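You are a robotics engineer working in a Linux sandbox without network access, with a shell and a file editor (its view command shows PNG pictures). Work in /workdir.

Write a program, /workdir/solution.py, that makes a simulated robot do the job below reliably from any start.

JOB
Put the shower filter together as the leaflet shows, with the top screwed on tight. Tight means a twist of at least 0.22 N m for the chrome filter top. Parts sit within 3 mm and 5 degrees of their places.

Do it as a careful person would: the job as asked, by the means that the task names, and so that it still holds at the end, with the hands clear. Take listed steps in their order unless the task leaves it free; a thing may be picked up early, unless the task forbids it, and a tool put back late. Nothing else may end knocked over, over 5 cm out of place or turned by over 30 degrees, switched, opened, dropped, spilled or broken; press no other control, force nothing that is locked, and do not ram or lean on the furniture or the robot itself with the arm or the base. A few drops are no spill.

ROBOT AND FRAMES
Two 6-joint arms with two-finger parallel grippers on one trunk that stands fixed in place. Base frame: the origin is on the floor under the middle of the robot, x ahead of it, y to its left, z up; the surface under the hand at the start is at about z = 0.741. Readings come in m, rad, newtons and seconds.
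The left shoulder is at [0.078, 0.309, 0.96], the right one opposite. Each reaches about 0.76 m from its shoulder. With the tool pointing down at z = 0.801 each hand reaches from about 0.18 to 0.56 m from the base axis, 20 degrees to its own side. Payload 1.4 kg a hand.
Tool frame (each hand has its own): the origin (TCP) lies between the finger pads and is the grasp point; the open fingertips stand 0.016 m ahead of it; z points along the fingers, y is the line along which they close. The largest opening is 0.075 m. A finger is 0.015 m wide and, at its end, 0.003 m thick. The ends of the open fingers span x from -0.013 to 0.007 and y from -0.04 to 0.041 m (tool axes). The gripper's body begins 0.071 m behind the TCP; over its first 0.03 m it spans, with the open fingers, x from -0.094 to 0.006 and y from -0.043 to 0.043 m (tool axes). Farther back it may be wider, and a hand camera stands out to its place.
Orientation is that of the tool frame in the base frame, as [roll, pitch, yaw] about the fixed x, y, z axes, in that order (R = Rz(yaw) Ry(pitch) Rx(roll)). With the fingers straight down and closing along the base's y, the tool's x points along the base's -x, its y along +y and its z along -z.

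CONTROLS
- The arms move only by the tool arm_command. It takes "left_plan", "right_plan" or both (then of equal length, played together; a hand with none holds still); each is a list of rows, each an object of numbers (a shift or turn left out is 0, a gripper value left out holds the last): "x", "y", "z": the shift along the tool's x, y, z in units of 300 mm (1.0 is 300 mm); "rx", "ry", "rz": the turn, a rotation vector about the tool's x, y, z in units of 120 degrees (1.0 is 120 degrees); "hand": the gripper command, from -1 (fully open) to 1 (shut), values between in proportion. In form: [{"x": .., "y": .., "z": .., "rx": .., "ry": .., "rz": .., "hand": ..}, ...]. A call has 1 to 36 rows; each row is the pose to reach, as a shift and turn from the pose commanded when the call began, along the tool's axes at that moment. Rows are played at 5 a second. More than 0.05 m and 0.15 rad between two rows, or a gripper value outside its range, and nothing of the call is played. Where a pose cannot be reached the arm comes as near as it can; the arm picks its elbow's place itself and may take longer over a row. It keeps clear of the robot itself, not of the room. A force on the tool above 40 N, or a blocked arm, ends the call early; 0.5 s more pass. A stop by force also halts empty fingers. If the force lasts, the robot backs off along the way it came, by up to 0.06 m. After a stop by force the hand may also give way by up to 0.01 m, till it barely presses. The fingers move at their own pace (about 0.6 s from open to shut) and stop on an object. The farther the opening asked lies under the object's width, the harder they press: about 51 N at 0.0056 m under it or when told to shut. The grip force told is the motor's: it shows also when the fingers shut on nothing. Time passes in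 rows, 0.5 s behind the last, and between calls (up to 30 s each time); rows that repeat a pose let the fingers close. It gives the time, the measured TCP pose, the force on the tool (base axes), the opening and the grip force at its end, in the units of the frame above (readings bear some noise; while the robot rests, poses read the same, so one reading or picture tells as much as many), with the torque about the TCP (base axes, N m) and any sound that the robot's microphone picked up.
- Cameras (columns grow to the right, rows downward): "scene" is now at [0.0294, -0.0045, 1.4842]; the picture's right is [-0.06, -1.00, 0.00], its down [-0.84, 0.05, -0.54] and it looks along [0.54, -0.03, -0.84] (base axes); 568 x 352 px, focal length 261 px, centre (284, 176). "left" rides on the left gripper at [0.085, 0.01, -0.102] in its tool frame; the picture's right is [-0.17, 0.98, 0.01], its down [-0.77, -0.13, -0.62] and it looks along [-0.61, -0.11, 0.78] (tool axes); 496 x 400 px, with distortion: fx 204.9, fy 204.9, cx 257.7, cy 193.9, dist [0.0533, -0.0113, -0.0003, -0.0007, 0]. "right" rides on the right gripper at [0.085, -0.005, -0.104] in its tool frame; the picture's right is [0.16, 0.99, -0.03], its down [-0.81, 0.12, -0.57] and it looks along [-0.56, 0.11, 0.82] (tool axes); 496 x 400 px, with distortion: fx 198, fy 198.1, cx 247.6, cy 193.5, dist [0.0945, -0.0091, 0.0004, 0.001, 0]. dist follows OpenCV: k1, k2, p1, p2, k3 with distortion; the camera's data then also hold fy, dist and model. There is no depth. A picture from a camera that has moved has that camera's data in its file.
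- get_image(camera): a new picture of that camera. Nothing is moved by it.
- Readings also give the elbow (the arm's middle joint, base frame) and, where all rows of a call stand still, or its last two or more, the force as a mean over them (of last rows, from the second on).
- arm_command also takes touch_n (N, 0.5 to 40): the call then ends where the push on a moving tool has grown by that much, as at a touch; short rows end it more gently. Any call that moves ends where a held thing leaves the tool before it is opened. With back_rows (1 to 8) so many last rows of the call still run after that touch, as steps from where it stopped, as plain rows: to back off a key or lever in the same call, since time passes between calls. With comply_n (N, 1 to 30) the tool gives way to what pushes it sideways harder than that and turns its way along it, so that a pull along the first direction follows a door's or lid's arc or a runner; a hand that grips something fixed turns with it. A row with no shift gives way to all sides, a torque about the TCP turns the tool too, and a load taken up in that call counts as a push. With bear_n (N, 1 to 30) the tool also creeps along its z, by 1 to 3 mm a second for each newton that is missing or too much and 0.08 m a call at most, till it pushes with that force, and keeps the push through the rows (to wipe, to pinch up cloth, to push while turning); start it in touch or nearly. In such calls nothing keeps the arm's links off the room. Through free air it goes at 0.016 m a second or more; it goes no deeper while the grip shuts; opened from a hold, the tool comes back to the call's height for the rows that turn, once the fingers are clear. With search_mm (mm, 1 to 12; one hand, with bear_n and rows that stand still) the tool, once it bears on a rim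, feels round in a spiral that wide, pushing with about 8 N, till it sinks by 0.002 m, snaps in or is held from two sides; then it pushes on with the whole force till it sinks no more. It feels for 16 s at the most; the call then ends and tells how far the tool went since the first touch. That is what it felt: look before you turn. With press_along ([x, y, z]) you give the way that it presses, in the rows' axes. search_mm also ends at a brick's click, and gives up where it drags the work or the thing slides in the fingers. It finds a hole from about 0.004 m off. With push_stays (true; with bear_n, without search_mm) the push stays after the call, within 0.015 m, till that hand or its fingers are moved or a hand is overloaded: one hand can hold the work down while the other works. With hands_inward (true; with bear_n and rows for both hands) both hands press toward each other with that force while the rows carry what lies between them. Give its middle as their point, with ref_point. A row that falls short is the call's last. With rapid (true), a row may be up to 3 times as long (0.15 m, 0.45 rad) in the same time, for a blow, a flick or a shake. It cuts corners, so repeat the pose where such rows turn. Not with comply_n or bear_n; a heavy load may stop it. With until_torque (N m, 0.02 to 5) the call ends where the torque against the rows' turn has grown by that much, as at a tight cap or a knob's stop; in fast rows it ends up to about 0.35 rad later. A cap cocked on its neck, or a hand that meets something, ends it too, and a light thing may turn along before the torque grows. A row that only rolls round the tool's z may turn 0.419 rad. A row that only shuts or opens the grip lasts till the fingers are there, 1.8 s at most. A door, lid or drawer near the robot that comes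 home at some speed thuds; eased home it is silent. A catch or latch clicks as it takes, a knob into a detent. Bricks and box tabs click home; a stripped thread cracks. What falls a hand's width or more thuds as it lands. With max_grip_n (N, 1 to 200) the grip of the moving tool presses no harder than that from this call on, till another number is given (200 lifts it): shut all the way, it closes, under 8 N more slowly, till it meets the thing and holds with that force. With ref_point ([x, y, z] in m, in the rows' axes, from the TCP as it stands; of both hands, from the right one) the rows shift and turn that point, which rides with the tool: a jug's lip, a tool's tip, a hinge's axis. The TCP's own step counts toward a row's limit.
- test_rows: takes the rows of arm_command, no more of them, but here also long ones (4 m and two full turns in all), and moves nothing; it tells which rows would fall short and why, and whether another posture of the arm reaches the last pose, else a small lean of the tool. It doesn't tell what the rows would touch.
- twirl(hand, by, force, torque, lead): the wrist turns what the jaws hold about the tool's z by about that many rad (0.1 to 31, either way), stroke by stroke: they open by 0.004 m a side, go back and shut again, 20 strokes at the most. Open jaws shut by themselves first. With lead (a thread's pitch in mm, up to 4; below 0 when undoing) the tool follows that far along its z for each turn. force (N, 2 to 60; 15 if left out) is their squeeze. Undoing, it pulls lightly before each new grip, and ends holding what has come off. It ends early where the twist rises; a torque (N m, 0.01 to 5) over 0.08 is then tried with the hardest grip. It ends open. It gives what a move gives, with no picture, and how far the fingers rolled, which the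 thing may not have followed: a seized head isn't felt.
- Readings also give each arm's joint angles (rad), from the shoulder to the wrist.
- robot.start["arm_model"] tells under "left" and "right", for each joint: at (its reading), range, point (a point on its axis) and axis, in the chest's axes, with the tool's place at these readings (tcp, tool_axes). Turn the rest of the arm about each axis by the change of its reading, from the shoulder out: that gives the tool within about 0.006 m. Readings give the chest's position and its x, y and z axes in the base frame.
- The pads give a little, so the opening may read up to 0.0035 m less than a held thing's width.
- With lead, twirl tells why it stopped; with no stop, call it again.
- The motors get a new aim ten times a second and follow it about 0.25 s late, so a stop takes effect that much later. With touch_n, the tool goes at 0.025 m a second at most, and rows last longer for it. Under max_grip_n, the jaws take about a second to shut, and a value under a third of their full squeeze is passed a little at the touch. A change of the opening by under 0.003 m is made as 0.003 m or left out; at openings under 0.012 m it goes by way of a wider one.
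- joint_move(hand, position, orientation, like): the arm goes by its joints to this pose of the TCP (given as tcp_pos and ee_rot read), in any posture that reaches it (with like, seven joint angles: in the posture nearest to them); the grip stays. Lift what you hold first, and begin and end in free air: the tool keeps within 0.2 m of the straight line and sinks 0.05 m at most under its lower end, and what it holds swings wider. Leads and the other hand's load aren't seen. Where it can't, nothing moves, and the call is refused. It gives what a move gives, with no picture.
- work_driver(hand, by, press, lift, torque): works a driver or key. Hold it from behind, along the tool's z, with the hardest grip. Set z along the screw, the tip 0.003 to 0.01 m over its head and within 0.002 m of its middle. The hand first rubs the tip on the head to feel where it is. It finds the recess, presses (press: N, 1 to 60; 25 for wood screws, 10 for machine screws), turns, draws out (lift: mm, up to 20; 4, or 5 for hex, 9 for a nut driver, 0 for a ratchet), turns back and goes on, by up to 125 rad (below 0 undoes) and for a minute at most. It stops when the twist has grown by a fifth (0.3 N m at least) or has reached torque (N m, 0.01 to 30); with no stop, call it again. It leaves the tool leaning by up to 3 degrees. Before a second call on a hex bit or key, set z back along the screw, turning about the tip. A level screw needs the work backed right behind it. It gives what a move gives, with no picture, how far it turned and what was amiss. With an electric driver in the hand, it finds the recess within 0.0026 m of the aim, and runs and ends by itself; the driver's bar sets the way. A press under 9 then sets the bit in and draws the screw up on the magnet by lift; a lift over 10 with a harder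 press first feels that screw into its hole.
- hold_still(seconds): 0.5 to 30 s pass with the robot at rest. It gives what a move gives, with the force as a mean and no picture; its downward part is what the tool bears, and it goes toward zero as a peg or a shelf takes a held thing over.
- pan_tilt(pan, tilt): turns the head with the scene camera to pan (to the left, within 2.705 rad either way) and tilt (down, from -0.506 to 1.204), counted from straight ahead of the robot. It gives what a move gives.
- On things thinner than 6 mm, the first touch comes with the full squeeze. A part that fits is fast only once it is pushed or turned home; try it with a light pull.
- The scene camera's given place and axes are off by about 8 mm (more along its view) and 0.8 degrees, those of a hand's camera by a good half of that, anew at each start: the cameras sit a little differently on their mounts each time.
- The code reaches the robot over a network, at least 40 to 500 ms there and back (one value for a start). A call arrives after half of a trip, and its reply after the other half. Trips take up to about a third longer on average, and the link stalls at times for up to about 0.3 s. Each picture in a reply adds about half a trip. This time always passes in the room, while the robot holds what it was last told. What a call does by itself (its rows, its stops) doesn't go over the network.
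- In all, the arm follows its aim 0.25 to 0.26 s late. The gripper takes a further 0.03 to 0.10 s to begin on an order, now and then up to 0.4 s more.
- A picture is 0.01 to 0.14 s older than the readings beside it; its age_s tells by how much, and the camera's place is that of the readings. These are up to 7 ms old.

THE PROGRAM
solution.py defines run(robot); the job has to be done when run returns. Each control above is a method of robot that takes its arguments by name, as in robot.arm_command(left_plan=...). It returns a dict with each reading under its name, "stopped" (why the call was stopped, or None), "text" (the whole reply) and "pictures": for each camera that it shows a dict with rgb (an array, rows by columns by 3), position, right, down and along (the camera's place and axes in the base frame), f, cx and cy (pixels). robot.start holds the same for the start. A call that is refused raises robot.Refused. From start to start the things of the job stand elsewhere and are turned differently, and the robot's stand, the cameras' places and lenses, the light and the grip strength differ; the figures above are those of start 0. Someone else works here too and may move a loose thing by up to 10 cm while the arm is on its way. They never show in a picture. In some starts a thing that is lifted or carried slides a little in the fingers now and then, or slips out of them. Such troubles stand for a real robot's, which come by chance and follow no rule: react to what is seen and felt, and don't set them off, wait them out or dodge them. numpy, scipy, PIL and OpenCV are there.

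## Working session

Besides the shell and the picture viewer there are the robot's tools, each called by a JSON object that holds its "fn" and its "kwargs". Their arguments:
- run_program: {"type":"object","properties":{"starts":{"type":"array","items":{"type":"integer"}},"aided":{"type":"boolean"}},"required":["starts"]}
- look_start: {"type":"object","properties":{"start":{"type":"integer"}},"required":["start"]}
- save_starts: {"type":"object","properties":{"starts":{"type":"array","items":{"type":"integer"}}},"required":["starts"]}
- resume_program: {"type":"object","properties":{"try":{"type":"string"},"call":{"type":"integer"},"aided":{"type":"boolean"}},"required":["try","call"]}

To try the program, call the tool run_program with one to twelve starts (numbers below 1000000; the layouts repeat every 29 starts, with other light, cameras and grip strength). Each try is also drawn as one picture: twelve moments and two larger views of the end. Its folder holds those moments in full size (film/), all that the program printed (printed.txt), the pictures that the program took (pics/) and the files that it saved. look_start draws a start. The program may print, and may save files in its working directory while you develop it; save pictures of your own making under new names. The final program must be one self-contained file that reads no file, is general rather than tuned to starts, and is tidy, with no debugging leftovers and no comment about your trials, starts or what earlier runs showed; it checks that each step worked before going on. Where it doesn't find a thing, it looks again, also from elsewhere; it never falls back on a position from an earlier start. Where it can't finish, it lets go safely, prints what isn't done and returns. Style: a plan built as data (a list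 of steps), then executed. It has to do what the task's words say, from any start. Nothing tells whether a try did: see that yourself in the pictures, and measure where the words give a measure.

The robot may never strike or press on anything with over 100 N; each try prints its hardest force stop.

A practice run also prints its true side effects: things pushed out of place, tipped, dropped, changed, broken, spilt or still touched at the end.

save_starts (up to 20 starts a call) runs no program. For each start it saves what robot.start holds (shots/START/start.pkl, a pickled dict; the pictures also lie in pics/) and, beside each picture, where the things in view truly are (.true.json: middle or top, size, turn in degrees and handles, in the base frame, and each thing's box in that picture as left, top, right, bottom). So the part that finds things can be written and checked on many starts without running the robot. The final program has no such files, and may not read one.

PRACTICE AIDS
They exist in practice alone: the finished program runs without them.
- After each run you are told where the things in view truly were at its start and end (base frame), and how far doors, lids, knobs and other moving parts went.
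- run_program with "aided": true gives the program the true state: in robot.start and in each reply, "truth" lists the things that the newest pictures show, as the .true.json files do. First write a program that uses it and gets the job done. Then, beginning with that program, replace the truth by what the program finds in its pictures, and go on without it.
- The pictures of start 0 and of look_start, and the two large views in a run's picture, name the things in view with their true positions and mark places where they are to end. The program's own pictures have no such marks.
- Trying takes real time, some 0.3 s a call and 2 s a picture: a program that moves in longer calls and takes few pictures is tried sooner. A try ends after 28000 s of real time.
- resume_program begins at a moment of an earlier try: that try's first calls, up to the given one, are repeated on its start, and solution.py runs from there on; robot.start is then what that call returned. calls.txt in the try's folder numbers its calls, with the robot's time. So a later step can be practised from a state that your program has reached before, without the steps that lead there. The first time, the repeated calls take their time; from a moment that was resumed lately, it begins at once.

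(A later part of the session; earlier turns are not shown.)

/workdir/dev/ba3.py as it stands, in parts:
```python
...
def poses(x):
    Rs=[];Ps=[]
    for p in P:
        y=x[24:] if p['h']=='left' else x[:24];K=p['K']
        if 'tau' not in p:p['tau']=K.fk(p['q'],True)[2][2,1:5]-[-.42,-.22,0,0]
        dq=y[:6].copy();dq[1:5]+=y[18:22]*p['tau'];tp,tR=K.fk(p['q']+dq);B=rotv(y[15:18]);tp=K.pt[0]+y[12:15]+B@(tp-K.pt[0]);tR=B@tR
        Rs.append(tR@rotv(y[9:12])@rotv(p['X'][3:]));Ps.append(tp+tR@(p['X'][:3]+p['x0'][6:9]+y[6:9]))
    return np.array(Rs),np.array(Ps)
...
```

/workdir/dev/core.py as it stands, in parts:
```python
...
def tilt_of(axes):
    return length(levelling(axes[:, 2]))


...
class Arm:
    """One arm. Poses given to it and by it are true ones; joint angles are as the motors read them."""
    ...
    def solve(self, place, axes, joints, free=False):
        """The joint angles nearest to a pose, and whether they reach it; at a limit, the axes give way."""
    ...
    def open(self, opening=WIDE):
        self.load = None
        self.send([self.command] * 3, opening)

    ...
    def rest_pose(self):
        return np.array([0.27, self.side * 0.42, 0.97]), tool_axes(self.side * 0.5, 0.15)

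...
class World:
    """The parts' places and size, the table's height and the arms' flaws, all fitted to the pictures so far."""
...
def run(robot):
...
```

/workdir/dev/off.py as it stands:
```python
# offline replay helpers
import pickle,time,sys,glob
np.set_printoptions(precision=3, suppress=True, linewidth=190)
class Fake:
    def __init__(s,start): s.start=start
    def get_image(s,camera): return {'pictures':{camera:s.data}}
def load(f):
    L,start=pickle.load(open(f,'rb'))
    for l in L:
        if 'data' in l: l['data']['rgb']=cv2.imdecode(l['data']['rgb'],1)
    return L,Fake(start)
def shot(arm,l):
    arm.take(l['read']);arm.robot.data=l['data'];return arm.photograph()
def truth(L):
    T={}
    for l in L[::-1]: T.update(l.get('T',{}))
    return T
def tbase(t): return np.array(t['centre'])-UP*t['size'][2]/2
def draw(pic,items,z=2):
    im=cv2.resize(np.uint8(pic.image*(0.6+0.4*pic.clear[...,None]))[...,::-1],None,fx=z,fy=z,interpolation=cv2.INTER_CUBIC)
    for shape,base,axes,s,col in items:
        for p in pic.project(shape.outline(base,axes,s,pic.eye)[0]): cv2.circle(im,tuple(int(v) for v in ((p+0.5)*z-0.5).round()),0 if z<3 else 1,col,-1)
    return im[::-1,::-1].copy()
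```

{"fn": "run_program", "kwargs": {"starts": [2056,2058,2042,2044,2045,2046,2047,2057,2030,2033,2037,2040], "aided": false}}

```text
start 2056: the program ran to its end; ended at 966 s after 510 calls; force stops 0; side effects: none; picture: runs/056_start2056/film.png
truly, at the start (base frame, m): chrome filter foot middle [0.471, -0.008, 0.793], turned -99.0 degrees; blue sealing washer middle [0.466, -0.15, 0.755], turned -104.0 degrees; carbon cartridge middle [0.554, 0.111, 0.756], turned 117.0 degrees; mineral cartridge middle [0.43, 0.145, 0.756], turned 56.0 degrees; cotton cartridge middle [0.519, 0.222, 0.756], turned 71.0 degrees; clear filter shell middle [0.554, -0.176, 0.78], turned -113.0 degrees; chrome filter top middle [0.475, -0.232, 0.765], turned -68.0 degrees; green filter tray middle [0.502, -0.203, 0.746], turned -102.0 degrees
truly, at the end (base frame, m): chrome filter foot middle [0.326, 0.001, 0.793], turned 145.0 degrees; carbon cartridge middle [0.325, 0.001, 0.776], turned -40.0 degrees; mineral cartridge middle [0.325, 0.0, 0.798], turned -99.0 degrees; cotton cartridge middle [0.325, 0.001, 0.82], turned -97.0 degrees; clear filter shell middle [0.325, 0.001, 0.799], turned 152.0 degrees; chrome filter top middle [0.326, 0.001, 0.848], turned -158.0 degrees; green filter tray middle [0.502, -0.203, 0.746], turned -102.0 degrees; blue cartridge tray middle [0.479, 0.157, 0.746], turned -73.0 degrees
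put on the top: the top is no longer where it was
The filter is together and its top is tight.

start 2058: the program ran to its end; ended at 1060 s after 369 calls; force stops 0; side effects: none; picture: runs/056_start2058/film.png
truly, at the start (base frame, m): chrome filter foot middle [0.496, -0.134, 0.792], turned 134.0 degrees; blue sealing washer middle [0.419, -0.253, 0.757], turned -65.0 degrees; mineral cartridge middle [0.604, 0.048, 0.758], turned -3.0 degrees; cotton cartridge middle [0.586, 0.118, 0.758], turned 16.0 degrees; carbon cartridge middle [0.494, 0.012, 0.758], turned -39.0 degrees; clear filter shell middle [0.504, -0.254, 0.78], turned -90.0 degrees; chrome filter top middle [0.52, -0.346, 0.765], turned 130.0 degrees; green filter tray middle [0.466, -0.306, 0.748], turned -91.0 degrees
truly, at the end (base frame, m): chrome filter foot middle [0.496, -0.134, 0.792], turned 134.0 degrees; blue sealing washer middle [0.419, -0.253, 0.757], turned -65.0 degrees; mineral cartridge middle [0.604, 0.048, 0.758], turned -3.0 degrees; cotton cartridge middle [0.586, 0.118, 0.758], turned 16.0 degrees; carbon cartridge middle [0.494, 0.012, 0.758], turned -39.0 degrees; clear filter shell middle [0.504, -0.254, 0.78], turned -90.0 degrees; chrome filter top middle [0.52, -0.346, 0.765], turned 130.0 degrees; green filter tray middle [0.466, -0.306, 0.748], turned -91.0 degrees
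find the parts: the carbon is nowhere to be seen
find the parts: the carbon is nowhere to be seen
find the parts: the carbon is nowhere to be seen
find the parts: the carbon is nowhere to be seen
find the parts: the carbon is nowhere to be seen
find the parts: the carbon is nowhere to be seen
find the parts: the carbon is nowhere to be seen
find the parts: the carbon is nowhere to be seen
Not done: find the parts; stand the foot where both hands reach it; put in the washer; put on the first cartridge; put on the second cartridge; put on the third cartridge; put on the shell; put on the top; run the top down its thread; tighten the top; stand the filter on the table; take the hands away

start 2042: the program ran to its end; ended at 816 s after 502 calls; force stops 0; side effects: none; picture: runs/056_start2042/film.png
truly, at the start (base frame, m): chrome filter foot middle [0.51, 0.035, 0.786], turned 110.0 degrees; blue sealing washer middle [0.527, -0.143, 0.751], turned -73.0 degrees; cotton cartridge middle [0.513, 0.218, 0.752], turned -150.0 degrees; carbon cartridge middle [0.459, 0.12, 0.752], turned -132.0 degrees; mineral cartridge middle [0.539, 0.146, 0.752], turned -174.0 degrees; clear filter shell middle [0.635, -0.147, 0.774], turned 174.0 degrees; chrome filter top middle [0.62, -0.22, 0.76], turned -2.0 degrees; blue cartridge tray middle [0.485, 0.181, 0.742], turned -75.0 degrees
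truly, at the end (base frame, m): chrome filter foot middle [0.338, -0.001, 0.786], turned -68.0 degrees; cotton cartridge middle [0.337, -0.001, 0.77], turned 14.0 degrees; carbon cartridge middle [0.337, -0.002, 0.79], turned 44.0 degrees; mineral cartridge middle [0.337, -0.001, 0.811], turned -6.0 degrees; clear filter shell middle [0.337, -0.001, 0.792], turned 11.0 degrees; chrome filter top middle [0.338, -0.001, 0.837], turned -79.0 degrees; blue cartridge tray middle [0.485, 0.181, 0.742], turned -75.0 degrees; green filter tray middle [0.579, -0.189, 0.742], turned -84.0 degrees
The filter is together and its top is tight.

start 2044: the program ran to its end; ended at 1102 s after 525 calls; force stops 0; side effects: none; picture: runs/056_start2044/film.png
truly, at the start (base frame, m): chrome filter foot middle [0.468, 0.129, 0.794], turned 70.0 degrees; blue sealing washer middle [0.491, -0.076, 0.757], turned -97.0 degrees; mineral cartridge middle [0.527, 0.288, 0.758], turned -156.0 degrees; cotton cartridge middle [0.604, 0.301, 0.758], turned -62.0 degrees; carbon cartridge middle [0.494, 0.238, 0.758], turned 72.0 degrees; clear filter shell middle [0.578, -0.077, 0.781], turned -161.0 degrees; chrome filter top middle [0.546, -0.166, 0.766], turned 148.0 degrees; blue cartridge tray middle [0.55, 0.262, 0.748], turned -96.0 degrees; green filter tray middle [0.526, -0.127, 0.748], turned -102.0 degrees
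truly, at the end (base frame, m): chrome filter foot middle [0.327, 0.002, 0.794], turned -65.0 degrees; mineral cartridge middle [0.327, 0.002, 0.777], turned 9.0 degrees; cotton cartridge middle [0.327, 0.001, 0.799], turned 139.0 degrees; carbon cartridge middle [0.327, 0.002, 0.821], turned -82.0 degrees; clear filter shell middle [0.326, 0.002, 0.8], turned 114.0 degrees; chrome filter top middle [0.327, 0.002, 0.847], turned 177.0 degrees; blue cartridge tray middle [0.55, 0.262, 0.748], turned -96.0 degrees; green filter tray middle [0.526, -0.127, 0.748], turned -102.0 degrees
put on the first cartridge: the mineral slipped out of the fingers
The filter is together and its top is tight.

start 2045: the program ran to its end; ended at 1057 s after 568 calls; force stops 1, the hardest at 40 N; side effects: none; picture: runs/056_start2045/film.png
truly, at the start (base frame, m): chrome filter foot middle [0.456, -0.062, 0.79], turned 87.0 degrees; blue sealing washer middle [0.47, -0.205, 0.753], turned -109.0 degrees; cotton cartridge middle [0.534, 0.207, 0.754], turned 121.0 degrees; carbon cartridge middle [0.468, 0.112, 0.754], turned 112.0 degrees; mineral cartridge middle [0.564, 0.125, 0.754], turned 136.0 degrees; clear filter shell middle [0.551, -0.221, 0.777], turned -55.0 degrees; chrome filter top middle [0.504, -0.283, 0.762], turned 77.0 degrees; green filter tray middle [0.517, -0.251, 0.744], turned -89.0 degrees
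truly, at the end (base frame, m): chrome filter foot middle [0.321, 0.006, 0.79], turned -1.0 degrees; cotton cartridge middle [0.32, 0.006, 0.773], turned -24.0 degrees; carbon cartridge middle [0.32, 0.006, 0.794], turned -20.0 degrees; mineral cartridge middle [0.32, 0.006, 0.816], turned 5.0 degrees; clear filter shell middle [0.32, 0.006, 0.796], turned -144.0 degrees; chrome filter top middle [0.321, 0.006, 0.842], turned 91.0 degrees; green filter tray middle [0.517, -0.249, 0.744], turned -89.0 degrees; blue cartridge tray middle [0.535, 0.154, 0.744], turned -111.0 degrees
put in the washer: something is in the way of the right fingers
put in the washer: stopped in row 2 (right hand): the force on the tool passed its limit at 40 N (the readings are from after the stop); the commanded pose is now the measured one
put on the top: the top is no longer where it was
The filter is together and its top is tight.

start 2046: the program ran to its end; ended at 958 s after 509 calls; force stops 0; side effects: none; picture: runs/056_start2046/film.png
truly, at the start (base frame, m): chrome filter foot middle [0.536, 0.006, 0.795], turned 2.0 degrees; blue sealing washer middle [0.504, -0.176, 0.759], turned 111.0 degrees; cotton cartridge middle [0.461, 0.162, 0.76], turned -16.0 degrees; carbon cartridge middle [0.476, 0.247, 0.76], turned -145.0 degrees; mineral cartridge middle [0.564, 0.204, 0.76], turned 97.0 degrees; clear filter shell middle [0.587, -0.164, 0.782], turned -55.0 degrees; chrome filter top middle [0.522, -0.263, 0.768], turned -174.0 degrees; green filter tray middle [0.563, -0.216, 0.749], turned -79.0 degrees
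truly, at the end (base frame, m): chrome filter foot middle [0.331, -0.001, 0.795], turned -145.0 degrees; cotton cartridge middle [0.331, -0.001, 0.778], turned 174.0 degrees; carbon cartridge middle [0.33, -0.001, 0.8], turned 33.0 degrees; mineral cartridge middle [0.33, -0.001, 0.821], turned -85.0 degrees; clear filter shell middle [0.331, 0.0, 0.801], turned -163.0 degrees; chrome filter top middle [0.331, -0.001, 0.848], turned 69.0 degrees; blue cartridge tray middle [0.505, 0.19, 0.749], turned -94.0 degrees; green filter tray middle [0.563, -0.216, 0.749], turned -79.0 degrees
The filter is together and its top is tight.

start 2047: the program ran to its end; ended at 850 s after 494 calls; force stops 0; side effects: none; picture: runs/056_start2047/film.png
truly, at the start (base frame, m): chrome filter foot middle [0.449, -0.021, 0.794], turned -126.0 degrees; blue sealing washer middle [0.423, -0.157, 0.758], turned -113.0 degrees; carbon cartridge middle [0.552, 0.161, 0.759], turned -156.0 degrees; mineral cartridge middle [0.581, 0.21, 0.759], turned 142.0 degrees; cotton cartridge middle [0.523, 0.257, 0.759], turned -62.0 degrees; clear filter shell middle [0.497, -0.164, 0.781], turned -85.0 degrees; chrome filter top middle [0.481, -0.247, 0.766], turned -103.0 degrees; green filter tray middle [0.463, -0.21, 0.749], turned -99.0 degrees
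truly, at the end (base frame, m): chrome filter foot middle [0.328, -0.007, 0.794], turned 120.0 degrees; carbon cartridge middle [0.328, -0.007, 0.777], turned -2.0 degrees; mineral cartridge middle [0.328, -0.007, 0.798], turned -25.0 degrees; cotton cartridge middle [0.328, -0.007, 0.819], turned 125.0 degrees; clear filter shell middle [0.329, -0.007, 0.799], turned 180.0 degrees; chrome filter top middle [0.328, -0.007, 0.845], turned -31.0 degrees; green filter tray middle [0.463, -0.21, 0.749], turned -99.0 degrees; blue cartridge tray middle [0.544, 0.184, 0.749], turned -113.0 degrees
The filter is together and its top is tight.

start 2057: the program ran to its end; ended at 908 s after 524 calls; force stops 0; side effects: none; picture: runs/056_start2057/film.png
truly, at the start (base frame, m): chrome filter foot middle [0.451, -0.039, 0.799], turned 5.0 degrees; blue sealing washer middle [0.467, -0.211, 0.764], turned 114.0 degrees; cotton cartridge middle [0.517, 0.097, 0.765], turned -173.0 degrees; carbon cartridge middle [0.522, 0.16, 0.765], turned 42.0 degrees; mineral cartridge middle [0.628, 0.156, 0.765], turned -166.0 degrees; clear filter shell middle [0.55, -0.214, 0.786], turned -144.0 degrees; chrome filter top middle [0.536, -0.301, 0.772], turned -62.0 degrees; green filter tray middle [0.506, -0.266, 0.755], turned -98.0 degrees
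truly, at the end (base frame, m): chrome filter foot middle [0.335, 0.002, 0.799], turned -118.0 degrees; cotton cartridge middle [0.336, 0.002, 0.783], turned 5.0 degrees; carbon cartridge middle [0.336, 0.001, 0.803], turned -126.0 degrees; mineral cartridge middle [0.336, 0.001, 0.824], turned 24.0 degrees; clear filter shell middle [0.335, 0.001, 0.804], turned 120.0 degrees; chrome filter top middle [0.335, 0.002, 0.849], turned -152.0 degrees; green filter tray middle [0.506, -0.266, 0.755], turned -98.0 degrees
The filter is together and its top is tight.

start 2030: the program ran to its end; ended at 846 s after 510 calls; force stops 0; side effects: none; picture: runs/056_start2030/film.png
truly, at the start (base frame, m): chrome filter foot middle [0.483, -0.078, 0.792], turned -14.0 degrees; blue sealing washer middle [0.426, -0.225, 0.756], turned 79.0 degrees; mineral cartridge middle [0.532, 0.115, 0.757], turned 45.0 degrees; cotton cartridge middle [0.569, 0.185, 0.757], turned -63.0 degrees; carbon cartridge middle [0.591, 0.098, 0.757], turned -172.0 degrees; clear filter shell middle [0.531, -0.222, 0.779], turned 162.0 degrees; chrome filter top middle [0.423, -0.32, 0.765], turned -21.0 degrees; green filter tray middle [0.468, -0.271, 0.747], turned -90.0 degrees
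truly, at the end (base frame, m): chrome filter foot middle [0.325, -0.004, 0.792], turned -109.0 degrees; mineral cartridge middle [0.325, -0.004, 0.775], turned -99.0 degrees; cotton cartridge middle [0.325, -0.004, 0.796], turned 145.0 degrees; carbon cartridge middle [0.325, -0.004, 0.817], turned 61.0 degrees; clear filter shell middle [0.325, -0.004, 0.797], turned 85.0 degrees; chrome filter top middle [0.325, -0.004, 0.843], turned -35.0 degrees; green filter tray middle [0.468, -0.271, 0.747], turned -90.0 degrees
put on the third cartridge: the carbon is no longer where it was
put on the third cartridge: something is in the way of the left fingers
The filter is together and its top is tight.

start 2033: the program ran to its end; ended at 963 s after 531 calls; force stops 0; side effects: none; picture: runs/056_start2033/film.png
truly, at the start (base frame, m): chrome filter foot middle [0.461, 0.029, 0.799], turned 6.0 degrees; blue sealing washer middle [0.527, -0.159, 0.761], turned 86.0 degrees; carbon cartridge middle [0.545, 0.235, 0.763], turned -12.0 degrees; mineral cartridge middle [0.432, 0.272, 0.763], turned -157.0 degrees; cotton cartridge middle [0.522, 0.305, 0.763], turned -135.0 degrees; clear filter shell middle [0.54, -0.256, 0.786], turned -176.0 degrees; chrome filter top middle [0.631, -0.244, 0.771], turned 128.0 degrees; blue cartridge tray middle [0.494, 0.239, 0.752], turned -74.0 degrees; green filter tray middle [0.572, -0.197, 0.752], turned -79.0 degrees
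truly, at the end (base frame, m): chrome filter foot middle [0.337, 0.002, 0.799], turned -148.0 degrees; carbon cartridge middle [0.336, 0.002, 0.782], turned 177.0 degrees; mineral cartridge middle [0.336, 0.002, 0.804], turned 17.0 degrees; cotton cartridge middle [0.337, 0.002, 0.826], turned 34.0 degrees; clear filter shell middle [0.336, 0.002, 0.805], turned 84.0 degrees; chrome filter top middle [0.337, 0.002, 0.853], turned -122.0 degrees; blue cartridge tray middle [0.494, 0.239, 0.752], turned -73.0 degrees; green filter tray middle [0.572, -0.196, 0.752], turned -78.0 degrees
put on the top: the right fingers didn't get the hold they should
put on the top: the right fingers didn't get the hold they should
The filter is together and its top is tight.

start 2037: the program ran to its end; ended at 1014 s after 558 calls; force stops 0; side effects: none; picture: runs/056_start2037/film.png
truly, at the start (base frame, m): chrome filter foot middle [0.466, 0.031, 0.799], turned 20.0 degrees; blue sealing washer middle [0.524, -0.093, 0.758], turned 81.0 degrees; carbon cartridge middle [0.554, 0.265, 0.76], turned -65.0 degrees; mineral cartridge middle [0.571, 0.207, 0.76], turned 34.0 degrees; cotton cartridge middle [0.503, 0.203, 0.76], turned -79.0 degrees; clear filter shell middle [0.598, -0.195, 0.784], turned -164.0 degrees; chrome filter top middle [0.519, -0.193, 0.769], turned 45.0 degrees
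truly, at the end (base frame, m): chrome filter foot middle [0.333, -0.011, 0.799], turned -108.0 degrees; carbon cartridge middle [0.333, -0.011, 0.78], turned 55.0 degrees; mineral cartridge middle [0.334, -0.011, 0.803], turned -119.0 degrees; cotton cartridge middle [0.334, -0.011, 0.827], turned 131.0 degrees; clear filter shell middle [0.333, -0.011, 0.804], turned 119.0 degrees; chrome filter top middle [0.333, -0.011, 0.855], turned -54.0 degrees; blue cartridge tray middle [0.559, 0.247, 0.749], turned -91.0 degrees
put on the first cartridge: something is in the way of the left fingers
put on the top: the top is no longer where it was
The filter is together and its top is tight.

start 2040: the program ran to its end; ended at 848 s after 529 calls; force stops 0; side effects: none; picture: runs/056_start2040/film.png
truly, at the start (base frame, m): chrome filter foot middle [0.419, -0.071, 0.784], turned 100.0 degrees; blue sealing washer middle [0.464, -0.215, 0.75], turned -117.0 degrees; mineral cartridge middle [0.493, 0.111, 0.75], turned -119.0 degrees; cotton cartridge middle [0.46, 0.163, 0.75], turned 111.0 degrees; carbon cartridge middle [0.558, 0.204, 0.75], turned 104.0 degrees; clear filter shell middle [0.546, -0.258, 0.772], turned 127.0 degrees; chrome filter top middle [0.476, -0.317, 0.758], turned -80.0 degrees; green filter tray middle [0.49, -0.267, 0.741], turned -102.0 degrees; filter leaflet middle [0.746, -0.068, 0.866], turned -86.0 degrees
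truly, at the end (base frame, m): chrome filter foot middle [0.332, -0.006, 0.784], turned -24.0 degrees; mineral cartridge middle [0.331, -0.006, 0.767], turned 77.0 degrees; cotton cartridge middle [0.331, -0.006, 0.788], turned -57.0 degrees; carbon cartridge middle [0.332, -0.006, 0.808], turned -73.0 degrees; clear filter shell middle [0.331, -0.006, 0.789], turned 29.0 degrees; chrome filter top middle [0.332, -0.006, 0.833], turned 44.0 degrees; green filter tray middle [0.49, -0.267, 0.741], turned -102.0 degrees; blue cartridge tray middle [0.516, 0.138, 0.741], turned -83.0 degrees
The filter is together and its top is tight.
```

```bash
cd /workdir && ls runs/056_start2058/pics | grep png | head -40; cat dev/pm.py; cat dev/replay.py; head -40 runs/056_start2058/calls.txt | cut -c1-150
```

```text
000_left.png
000_right.png
000_scene.png
003_left.png
007_right.png
009_scene.png
012_left.png
015_left.png
018_left.png
021_left.png
025_right.png
028_right.png
031_right.png
033_right.png
036_right.png
038_right.png
041_right.png
045_left.png
047_left.png
050_left.png
052_left.png
055_left.png
057_left.png
061_right.png
064_right.png
066_right.png
071_right.png
073_right.png
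076_right.png
078_right.png
082_left.png
084_left.png
087_left.png
089_left.png
091_left.png
094_left.png
096_left.png
100_right.png
102_right.png
104_right.png
# pm.py RUN_S cols size n n n ... : montage of a try's pictures
import sys,glob,cv2,numpy as np
d='runs/'+sys.argv[1].replace('_','_start');c,s=int(sys.argv[2]),int(sys.argv[3]);T=[]
for n in sys.argv[4:]:
    f=glob.glob(f'{d}/pics/{int(n):03d}_*.png')[0];im=cv2.imread(f)
    im=cv2.resize(im[30:330,100:400],(s,s),interpolation=cv2.INTER_CUBIC);cv2.putText(im,f.split('/')[-1][:5],(4,18),0,0.6,(0,0,255),2);T.append(im)
T+=[T[0]*0]*(-len(T)%c)
cv2.imwrite('view/a.png',np.vstack([np.hstack(T[i:i+c]) for i in range(0,len(T),c)]))
# replay.py RUN_S LASTPIC [SLIP_AFTER_PIC..]: feed an unaided try's pictures to the program
exec(open('dev/core.py').read());exec(open('dev/off.py').read());import json;np.set_printoptions(precision=1)
tag=sys.argv[1];files=[f for f in sorted(glob.glob('runs/'+tag.replace('_','_start')+'/pics/*.png')) if 0<int(f.split('/')[-1][:3])<=int(sys.argv[2])];slips=set(map(int,sys.argv[3:]));T=[]
class Rb(Fake):
    Refused=OSError;n=0
    def pan_tilt(s,**k): pass
    def get_image(s,camera):
        if not files or camera not in files[0]: raise SystemExit(print('stop at',s.n,camera))
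        f=files.pop(0);s.n=int(f.split('/')[-1][:3]);d=json.load(open(f[:-3]+'json'));d['rgb']=cv2.imread(f)[...,::-1].copy();return {'pictures':{camera:d}}
rb=Rb(pickle.load(open(f'shots/{tag[4:]}/start.pkl','rb')))
def send(a,poses,opening=None,**k):
    for p in poses[::3]+poses[-1:]: a.joints=a.solve(*p,a.joints)[0]
    a.command=poses[-1]
    if opening: a.opening=opening
    if a.load and rb.n in slips: slips.discard(rb.n);a.load=None;raise Setback('slipped')
Arm.send=send;Arm.reset=lambda a:send(a,[a.rest_pose()])
Job.grip=lambda j,a,w,s:setattr(a,'opening',j.world.size(w)*0.985)
_a=World.load_from_aside
def aside(w,arm,p):
    b,ax=arm.load.pose(*arm.pose());r=_a(w,arm,p);sh=PARTS[arm.load.name].shape;u,v=(p.project(b)*6).astype(int)
    T.append(draw(p,[(sh,r,ax,w.scale*arm.load.squash,(0,0,255))],6)[::-1,::-1][v-110:v+110,u-170:u+170].copy());cv2.putText(T[-1],str(rb.n),(3,20),0,.7,(0,0,255),2);return r
World.load_from_aside=aside
def thread(j,arm):
    while len(files)>1 and j.other(arm).hand in files[1]: print(rb.n,-j.gap(arm,ROD_TIP)*1000,'l%d'%(arm.load.lean*57.3),end='; ')
    raise SystemExit
Job.thread=thread
try: run(rb)
finally: T+=[T[0]*0]*(-len(T)%4);cv2.imwrite(f'view/{tag}.png',np.vstack([np.hstack(T[i:i+4]) for i in range(0,len(T),4)]))
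1 1.0 s joint_move
2 2.3 s arm_command
3 2.5 s get_image
4 3.8 s joint_move
5 5.1 s arm_command
6 5.3 s get_image
7 6.7 s pan_tilt
8 6.9 s get_image
9 12.3 s arm_command
10 12.5 s get_image
11 29.1 s arm_command
12 29.3 s get_image
13 40.0 s arm_command
14 40.2 s get_image
15 49.9 s arm_command
16 50.1 s get_image
17 59.7 s arm_command
18 63.5 s arm_command
19 63.7 s get_image
20 72.5 s arm_command
21 72.7 s get_image
22 78.2 s arm_command
23 78.4 s get_image
24 82.5 s arm_command
25 82.7 s get_image
26 86.5 s arm_command
27 86.6 s get_image
28 90.4 s arm_command
29 90.6 s get_image
30 95.8 s arm_command
31 96.0 s get_image
32 100.7 s arm_command
33 104.6 s arm_command
34 104.8 s get_image
35 108.4 s arm_command
36 108.6 s get_image
37 113.5 s arm_command
38 113.7 s get_image
39 118.8 s arm_command
40 119.0 s get_image
```

{"fn": "save_starts", "kwargs": {"starts": [2058,2045]}}

```text
shots/2058: start.pkl, pics/000_scene.true.json, pics/000_right.true.json, pics/000_left.true.json
shots/2045: start.pkl, pics/000_scene.true.json, pics/000_right.true.json, pics/000_left.true.json
```

View /workdir/runs/056_start2058/film.png

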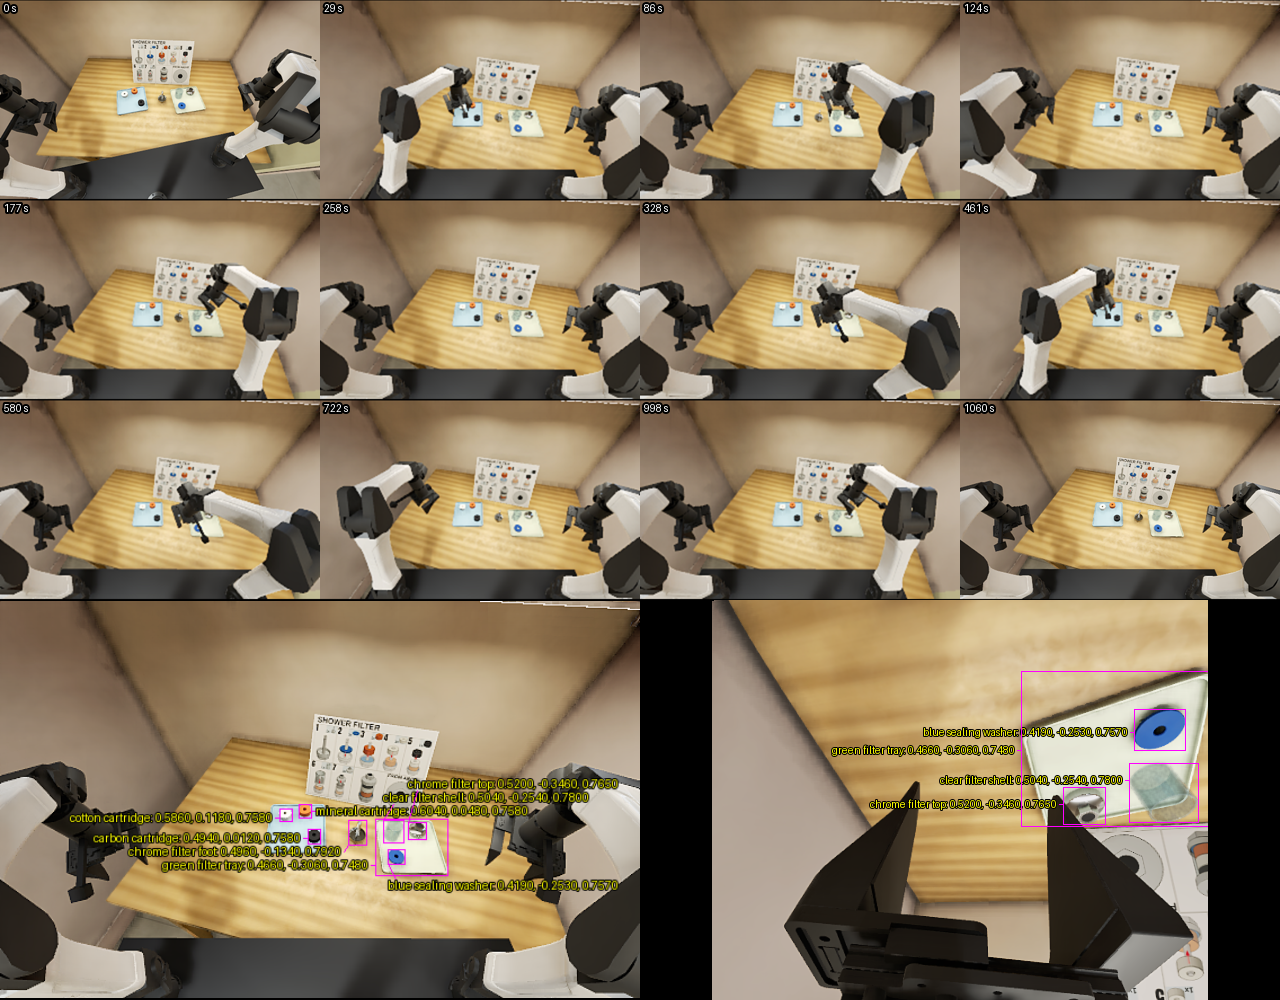

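```bash
cd /workdir && export OMP_NUM_THREADS=1 && cat > dev/rsurvey.py <<'E'
# rsurvey.py RUN_S LASTPIC [v]: replay the survey of an unaided try
exec(open('dev/core.py').read());exec(open('dev/off.py').read());import json;np.set_printoptions(precision=3,suppress=True,linewidth=200)
tag=sys.argv[1];files=[f for f in sorted(glob.glob('runs/'+tag.replace('_','_start')+'/pics/*.png')) if 0<int(f.split('/')[-1][:3])<=int(sys.argv[2])]
class Rb(Fake):
    Refused=OSError;n=0
    def pan_tilt(s,**k): pass
    def get_image(s,camera):
        if not files or camera not in files[0]: raise SystemExit(print('stop at',s.n,camera))
        f=files.pop(0);s.n=int(f.split('/')[-1][:3]);d=json.load(open(f[:-3]+'json'));d['rgb']=cv2.imread(f)[...,::-1].copy();return {'pictures':{camera:d}}
rb=Rb(pickle.load(open(f'shots/{tag[4:]}/start.pkl','rb')))
def send(a,poses,opening=None,**k):
    for p in poses[::3]+poses[-1:]: a.joints=a.solve(*p,a.joints)[0]
    a.command=poses[-1]
    if opening: a.opening=opening
Arm.send=send;Arm.reset=lambda a:send(a,[a.rest_pose()])
_l=World.look
def look(w,arm,wanted=()):
    r=_l(w,arm,wanted);print(rb.n,arm.hand,'white',r[1].white,'scale %.3f table %.3f'%(w.scale,w.table),' '.join(('*' if n in r[0] else '')+n+str(s.base) for n,s in w.spots.items()));return r
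World.look=look
_r=World.resting
def resting(w,name,m,slack):
    r=_r(w,name,m,slack);print('    scan',name,m.base,'merit %.2f shown %.2f tilt %.2f'%(m.merit,m.shown,tilt_of(m.axes)),r);return r
World.resting=resting
run(rb)
E
python3 dev/rsurvey.py 056_2058 60; python3 - <<'E'
import cv2,numpy as np,glob
d='/workdir/runs/056_start2058/pics/'
T=[cv2.imread(glob.glob(d+'%03d_*.png'%n)[0]) for n in (12,15,18,21,25,28)]
cv2.imwrite('/workdir/view/a.png',np.vstack([np.hstack(T[:3]),np.hstack(T[3:])]))
E
```

```text
    scan washer [ 0.546 -0.037  0.705] merit 0.23 shown 1.00 tilt 0.01 True
    scan mineral [0.636 0.033 0.734] merit 0.81 shown 0.73 tilt 0.05 True
    scan carbon [ 0.513 -0.001  0.737] merit 0.68 shown 1.00 tilt 0.04 True
    scan cotton [ 0.513 -0.001  0.737] merit 1.08 shown 1.00 tilt 0.04 True
    scan foot [ 0.499 -0.152  0.735] merit 1.04 shown 1.00 tilt 0.06 True
    scan top [ 0.418 -0.166  0.757] merit 0.29 shown 0.98 tilt 0.10 True
    scan shell [0.557 0.07  0.76 ] merit 0.47 shown 0.77 tilt 0.07 True
12 left white [212.584 216.07  172.577] scale 1.016 table 0.741 *cotton[ 0.509 -0.012  0.747] *foot[ 0.513 -0.17   0.741]
    scan washer [ 0.534 -0.018  0.72 ] merit 0.25 shown 1.00 tilt 0.03 True
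    scan mineral [0.62  0.029 0.747] merit 0.99 shown 0.70 tilt 0.05 True
    scan carbon [ 0.504 -0.009  0.746] merit 1.07 shown 1.00 tilt 0.05 False
    scan top [ 0.682 -0.206  0.737] merit 0.43 shown 0.70 tilt 0.13 True
    scan shell [0.484 0.366 0.756] merit 0.22 shown 1.00 tilt 0.02 True
15 left white [212.584 216.07  172.577] scale 0.985 table 0.742 *cotton[ 0.491 -0.003  0.748] foot[ 0.49  -0.153  0.742]
    scan washer [0.597 0.099 0.734] merit 0.14 shown 1.00 tilt 0.10 True
    scan mineral [0.608 0.029 0.746] merit 0.94 shown 1.00 tilt 0.03 True
    scan carbon [0.453 0.151 0.719] merit 0.05 shown 1.00 tilt 0.05 True
    scan top [ 0.466 -0.063  0.75 ] merit 0.34 shown 0.56 tilt 0.02 True
    scan shell [0.661 0.041 0.758] merit 0.44 shown 0.96 tilt 0.10 False
18 left white [212.584 216.07  172.577] scale 0.984 table 0.741 cotton[ 0.491 -0.001  0.748] foot[ 0.49  -0.151  0.741] *mineral[0.604 0.035 0.748]
    scan washer [ 0.409 -0.273  0.75 ] merit 0.49 shown 1.00 tilt 0.07 True
    scan carbon [ 0.492 -0.003  0.751] merit 0.86 shown 1.00 tilt 0.04 False
    scan top [ 0.377 -0.224  0.738] merit 0.44 shown 0.84 tilt 0.04 True
    scan shell [ 0.495 -0.271  0.739] merit 0.90 shown 1.00 tilt 0.06 True
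21 left white [212.584 216.07  172.577] scale 0.986 table 0.742 *cotton[ 0.488 -0.002  0.748] *foot[ 0.489 -0.154  0.742] *mineral[0.601 0.031 0.748] *shell[ 0.481 -0.253  0.748]
    scan washer [ 0.414 -0.258  0.756] merit 1.09 shown 1.00 tilt 0.06 True
    scan carbon [0.494 0.02  0.74 ] merit 1.13 shown 1.00 tilt 0.01 False
    scan top [ 0.534 -0.351  0.746] merit 1.14 shown 1.00 tilt 0.01 True
25 right white [249.921 244.968 225.332] scale 0.984 table 0.742 cotton[0.499 0.013 0.749] *foot[ 0.502 -0.137  0.742] mineral[0.611 0.05  0.749] *shell[ 0.511 -0.258  0.749] *washer[ 0.427 -0.258  0.756] *top[ 0.531 -0.35   0.749]
    scan carbon [0.5   0.012 0.748] merit 1.15 shown 1.00 tilt 0.02 False
28 right white [249.921 244.968 225.332] scale 0.980 table 0.742 cotton[0.499 0.013 0.749] *foot[ 0.502 -0.135  0.742] *mineral[0.611 0.049 0.748] *shell[ 0.508 -0.256  0.749] *washer[ 0.423 -0.255  0.755] *top[ 0.525 -0.349  0.749]
    scan carbon [ 0.7   -0.285  0.732] merit 0.40 shown 0.56 tilt 0.12 True
31 right white [249.921 244.968 225.332] scale 0.978 table 0.743 cotton[0.498 0.013 0.749] *foot[ 0.5   -0.135  0.743] mineral[0.61  0.047 0.749] *shell[ 0.506 -0.257  0.749] *washer[ 0.421 -0.254  0.756] *top[ 0.521 -0.349  0.749]
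    scan carbon [0.501 0.014 0.75 ] merit 1.12 shown 0.89 tilt 0.02 False
33 right white [249.921 244.968 225.332] scale 0.978 table 0.743 cotton[0.498 0.013 0.749] *foot[ 0.5   -0.136  0.743] *mineral[0.61  0.048 0.749] *shell[ 0.507 -0.257  0.749] *washer[ 0.422 -0.255  0.756] *top[ 0.522 -0.349  0.749]
    scan carbon [0.499 0.01  0.747] merit 1.12 shown 1.00 tilt 0.01 False
36 right white [249.921 244.968 225.332] scale 0.978 table 0.743 *cotton[0.498 0.013 0.749] *foot[ 0.5   -0.134  0.743] mineral[0.609 0.049 0.749] *shell[ 0.507 -0.256  0.749] *washer[ 0.422 -0.254  0.756] *top[ 0.523 -0.348  0.749]
    scan carbon [0.498 0.013 0.75 ] merit 1.15 shown 1.00 tilt 0.01 False
38 right white [249.921 244.968 225.332] scale 0.978 table 0.743 cotton[0.498 0.013 0.749] *foot[ 0.5   -0.134  0.743] *mineral[0.609 0.049 0.749] *shell[ 0.507 -0.256  0.749] *washer[ 0.422 -0.254  0.756] *top[ 0.523 -0.348  0.749]
    scan carbon [ 0.691 -0.291  0.739] merit 0.30 shown 0.60 tilt 0.08 True
41 right white [249.921 244.968 225.332] scale 0.977 table 0.743 cotton[0.498 0.013 0.749] *foot[ 0.5   -0.134  0.743] mineral[0.609 0.049 0.749] *shell[ 0.506 -0.256  0.749] *washer[ 0.422 -0.254  0.756] *top[ 0.522 -0.348  0.749]
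    scan carbon [0.498 0.012 0.749] merit 0.85 shown 1.00 tilt 0.02 False
45 left white [212.584 216.07  172.577] scale 0.977 table 0.743 *cotton[0.499 0.012 0.749] *foot[ 0.5   -0.135  0.743] *mineral[0.609 0.048 0.749] shell[ 0.507 -0.256  0.749] washer[ 0.422 -0.254  0.756] top[ 0.522 -0.348  0.749]
    scan carbon [0.499 0.013 0.748] merit 0.99 shown 1.00 tilt 0.02 False
47 left white [212.584 216.07  172.577] scale 0.976 table 0.743 *cotton[0.498 0.013 0.749] *foot[ 0.5   -0.134  0.743] *mineral[0.608 0.049 0.749] shell[ 0.506 -0.255  0.749] washer[ 0.421 -0.253  0.756] top[ 0.522 -0.347  0.749]
    scan carbon [0.457 0.175 0.734] merit 0.05 shown 1.00 tilt 0.10 True
50 left white [212.584 216.07  172.577] scale 0.977 table 0.743 cotton[0.498 0.013 0.749] foot[ 0.499 -0.134  0.743] *mineral[0.609 0.049 0.749] shell[ 0.506 -0.255  0.749] washer[ 0.421 -0.253  0.756] top[ 0.522 -0.347  0.749]
    scan carbon [0.501 0.009 0.745] merit 1.05 shown 0.62 tilt 0.03 False
52 left white [212.584 216.07  172.577] scale 0.975 table 0.743 *cotton[0.496 0.014 0.749] *foot[ 0.499 -0.133  0.743] mineral[0.607 0.05  0.749] shell[ 0.506 -0.254  0.749] washer[ 0.421 -0.253  0.756] top[ 0.522 -0.346  0.749]
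    scan carbon [0.496 0.016 0.746] merit 0.97 shown 0.90 tilt 0.01 False
55 left white [212.584 216.07  172.577] scale 0.975 table 0.743 *cotton[0.496 0.014 0.749] foot[ 0.498 -0.133  0.743] mineral[0.607 0.05  0.749] shell[ 0.505 -0.254  0.749] washer[ 0.42  -0.253  0.756] top[ 0.521 -0.346  0.749]
    scan carbon [0.495 0.014 0.75 ] merit 0.82 shown 1.00 tilt 0.02 False
57 left white [212.584 216.07  172.577] scale 0.975 table 0.743 *cotton[0.496 0.015 0.749] *foot[ 0.498 -0.133  0.743] *mineral[0.606 0.051 0.749] shell[ 0.505 -0.254  0.749] washer[ 0.42  -0.252  0.756] top[ 0.521 -0.346  0.749]
stop at 57 right
```

View /workdir/view/a.png

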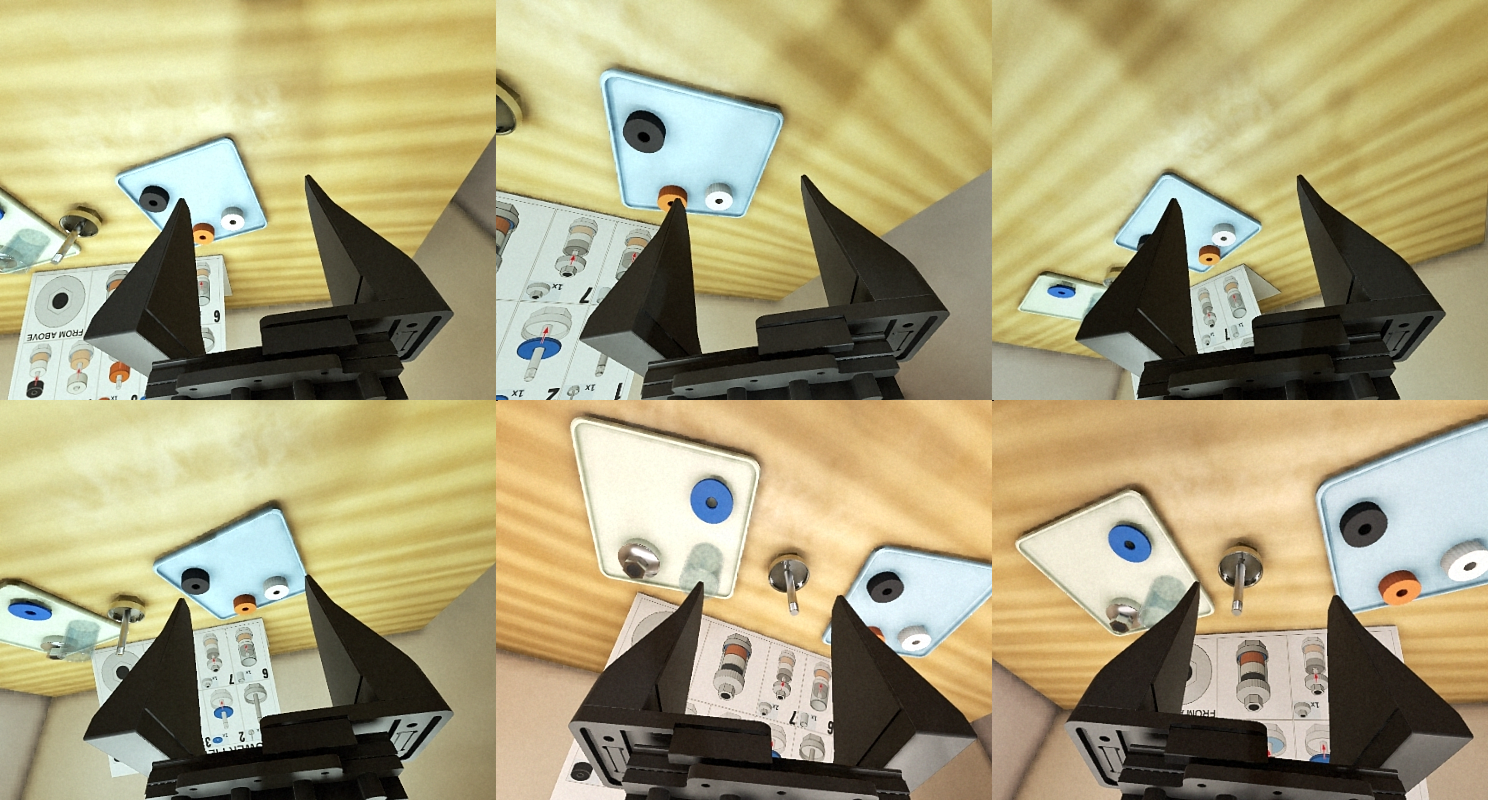

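```bash
cd /workdir && ls shots | tr '\n' ' '; ls runs | sed 's/_start/:/' | tr '\n' ' ' | tail -c 2500; cat dev/off.py; ls -la dev/*.pkl
```

```text
0 1 10 1027 1041 1043 11 112 12 13 14 141 15 16 17 170 18 19 199 2 20 2045 2058 21 22 23 24 25 26 27 28 3 33 35 39 4 41 45 47 5 51 54 6 62 64 68 7 70 74 76 8 80 83 9 002:1 004:6 005:6 006:1 006:6 007:6 008:6 009:6 010:6 011:6 012:6 013:6 014:6 015:6 016:6 017:6 018:6 019:6 020:6 021:0 021:1 021:10 021:11 021:2 021:3 021:4 021:5 021:6 021:7 021:8 021:9 022:6 023:6 023:7 024:6 024:7 025:6 025:7 026:0 026:1 026:3 026:4 027:0 027:1 027:3 027:4 028:2 028:5 028:8 028:9 029:8 030:8 031:5 032:5 033:5 034:5 035:5 036:5 037:10 037:11 037:12 037:13 037:14 037:15 037:16 037:17 038:11 039:11 040:6 041:18 041:19 041:20 041:21 042:22 042:23 042:24 042:25 044:18 044:19 044:20 044:21 044:25 044:26 044:27 044:28 045:0 045:1 045:18 045:28 046:2 046:3 046:4 046:5 046:6 046:7 046:8 046:9 047:10 047:11 047:12 047:13 047:14 047:15 047:16 047:17 048:12 049:12 050:12 051:12 052:1015 052:1016 052:1017 052:1018 052:1019 052:1020 052:1021 052:1022 052:1023 052:1024 052:1037 052:1038 053:1025 053:1026 053:1027 053:1028 053:1033 053:1034 053:1035 053:1036 053:1039 053:1040 053:1041 053:1043 055:1018 055:1027 055:1041 055:1043 056:2030 056:2033 056:2037 056:2040 056:2042 056:2044 056:2045 056:2046 056:2047 056:2056 056:2057 056:2058 # offline replay helpers
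import pickle,time,sys,glob
np.set_printoptions(precision=3, suppress=True, linewidth=190)
class Fake:
    def __init__(s,start): s.start=start
    def get_image(s,camera): return {'pictures':{camera:s.data}}
def load(f):
    L,start=pickle.load(open(f,'rb'))
    for l in L:
        if 'data' in l: l['data']['rgb']=cv2.imdecode(l['data']['rgb'],1)
    return L,Fake(start)
def shot(arm,l):
    arm.take(l['read']);arm.robot.data=l['data'];return arm.photograph()
def truth(L):
    T={}
    for l in L[::-1]: T.update(l.get('T',{}))
    return T
def tbase(t): return np.array(t['centre'])-UP*t['size'][2]/2
def draw(pic,items,z=2):
    im=cv2.resize(np.uint8(pic.image*(0.6+0.4*pic.clear[...,None]))[...,::-1],None,fx=z,fy=z,interpolation=cv2.INTER_CUBIC)
    for shape,base,axes,s,col in items:
        for p in pic.project(shape.outline(base,axes,s,pic.eye)[0]): cv2.circle(im,tuple(int(v) for v in ((p+0.5)*z-0.5).round()),0 if z<3 else 1,col,-1)
    return im[::-1,::-1].copy()
-rw-r--r-- 1 agent agent 298642016 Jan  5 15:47 dev/asides.pkl
-rw-r--r-- 1 agent agent   1116519 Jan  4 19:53 dev/cand.pkl
-rw-r--r-- 1 agent agent 190164216 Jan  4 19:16 dev/free_006_start1.pkl
-rw-r--r-- 1 agent agent 194926986 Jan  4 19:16 dev/free_006_start6.pkl
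-rw-r--r-- 1 agent agent  79269342 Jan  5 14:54 dev/shells.pkl
```

{"fn": "save_starts", "kwargs": {"starts": [2056,2042,2044,2046,2047,2057,2030,2033,2037,2040]}}

```text
shots/2056: start.pkl, pics/000_scene.true.json, pics/000_right.true.json, pics/000_left.true.json
shots/2042: start.pkl, pics/000_scene.true.json, pics/000_right.true.json, pics/000_left.true.json
shots/2044: start.pkl, pics/000_scene.true.json, pics/000_right.true.json, pics/000_left.true.json
shots/2046: start.pkl, pics/000_scene.true.json, pics/000_right.true.json, pics/000_left.true.json
shots/2047: start.pkl, pics/000_scene.true.json, pics/000_right.true.json, pics/000_left.true.json
shots/2057: start.pkl, pics/000_scene.true.json, pics/000_right.true.json, pics/000_left.true.json
shots/2030: start.pkl, pics/000_scene.true.json, pics/000_right.true.json, pics/000_left.true.json
shots/2033: start.pkl, pics/000_scene.true.json, pics/000_right.true.json, pics/000_left.true.json
shots/2037: start.pkl, pics/000_scene.true.json, pics/000_right.true.json, pics/000_left.true.json
shots/2040: start.pkl, pics/000_scene.true.json, pics/000_right.true.json, pics/000_left.true.json
```

{"fn": "save_starts", "kwargs": {"starts": [1015,1016,1017,1018,1019,1020,1021,1022,1023,1024,1025,1026,1028,1033,1034,1035,1036,1037,1038,1039]}}

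```text
shots/1015: start.pkl, pics/000_scene.true.json, pics/000_right.true.json, pics/000_left.true.json
shots/1016: start.pkl, pics/000_scene.true.json, pics/000_right.true.json, pics/000_left.true.json
shots/1017: start.pkl, pics/000_scene.true.json, pics/000_right.true.json, pics/000_left.true.json
shots/1018: start.pkl, pics/000_scene.true.json, pics/000_right.true.json, pics/000_left.true.json
shots/1019: start.pkl, pics/000_scene.true.json, pics/000_right.true.json, pics/000_left.true.json
shots/1020: start.pkl, pics/000_scene.true.json, pics/000_right.true.json, pics/000_left.true.json
shots/1021: start.pkl, pics/000_scene.true.json, pics/000_right.true.json, pics/000_left.true.json
shots/1022: start.pkl, pics/000_scene.true.json, pics/000_right.true.json, pics/000_left.true.json
shots/1023: start.pkl, pics/000_scene.true.json, pics/000_right.true.json, pics/000_left.true.json
shots/1024: start.pkl, pics/000_scene.true.json, pics/000_right.true.json, pics/000_left.true.json
shots/1025: start.pkl, pics/000_scene.true.json, pics/000_right.true.json, pics/000_left.true.json
shots/1026: start.pkl, pics/000_scene.true.json, pics/000_right.true.json, pics/000_left.true.json
shots/1028: start.pkl, pics/000_scene.true.json, pics/000_right.true.json, pics/000_left.true.json
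shots/1033: start.pkl, pics/000_scene.true.json, pics/000_right.true.json, pics/000_left.true.json
shots/1034: start.pkl, pics/000_scene.true.json, pics/000_right.true.json, pics/000_left.true.json
shots/1035: start.pkl, pics/000_scene.true.json, pics/000_right.true.json, pics/000_left.true.json
shots/1036: start.pkl, pics/000_scene.true.json, pics/000_right.true.json, pics/000_left.true.json
shots/1037: start.pkl, pics/000_scene.true.json, pics/000_right.true.json, pics/000_left.true.json
shots/1038: start.pkl, pics/000_scene.true.json, pics/000_right.true.json, pics/000_left.true.json
shots/1039: start.pkl, pics/000_scene.true.json, pics/000_right.true.json, pics/000_left.true.json
```

{"fn": "save_starts", "kwargs": {"starts": [1040]}}

```text
shots/1040: start.pkl, pics/000_scene.true.json, pics/000_right.true.json, pics/000_left.true.json
```

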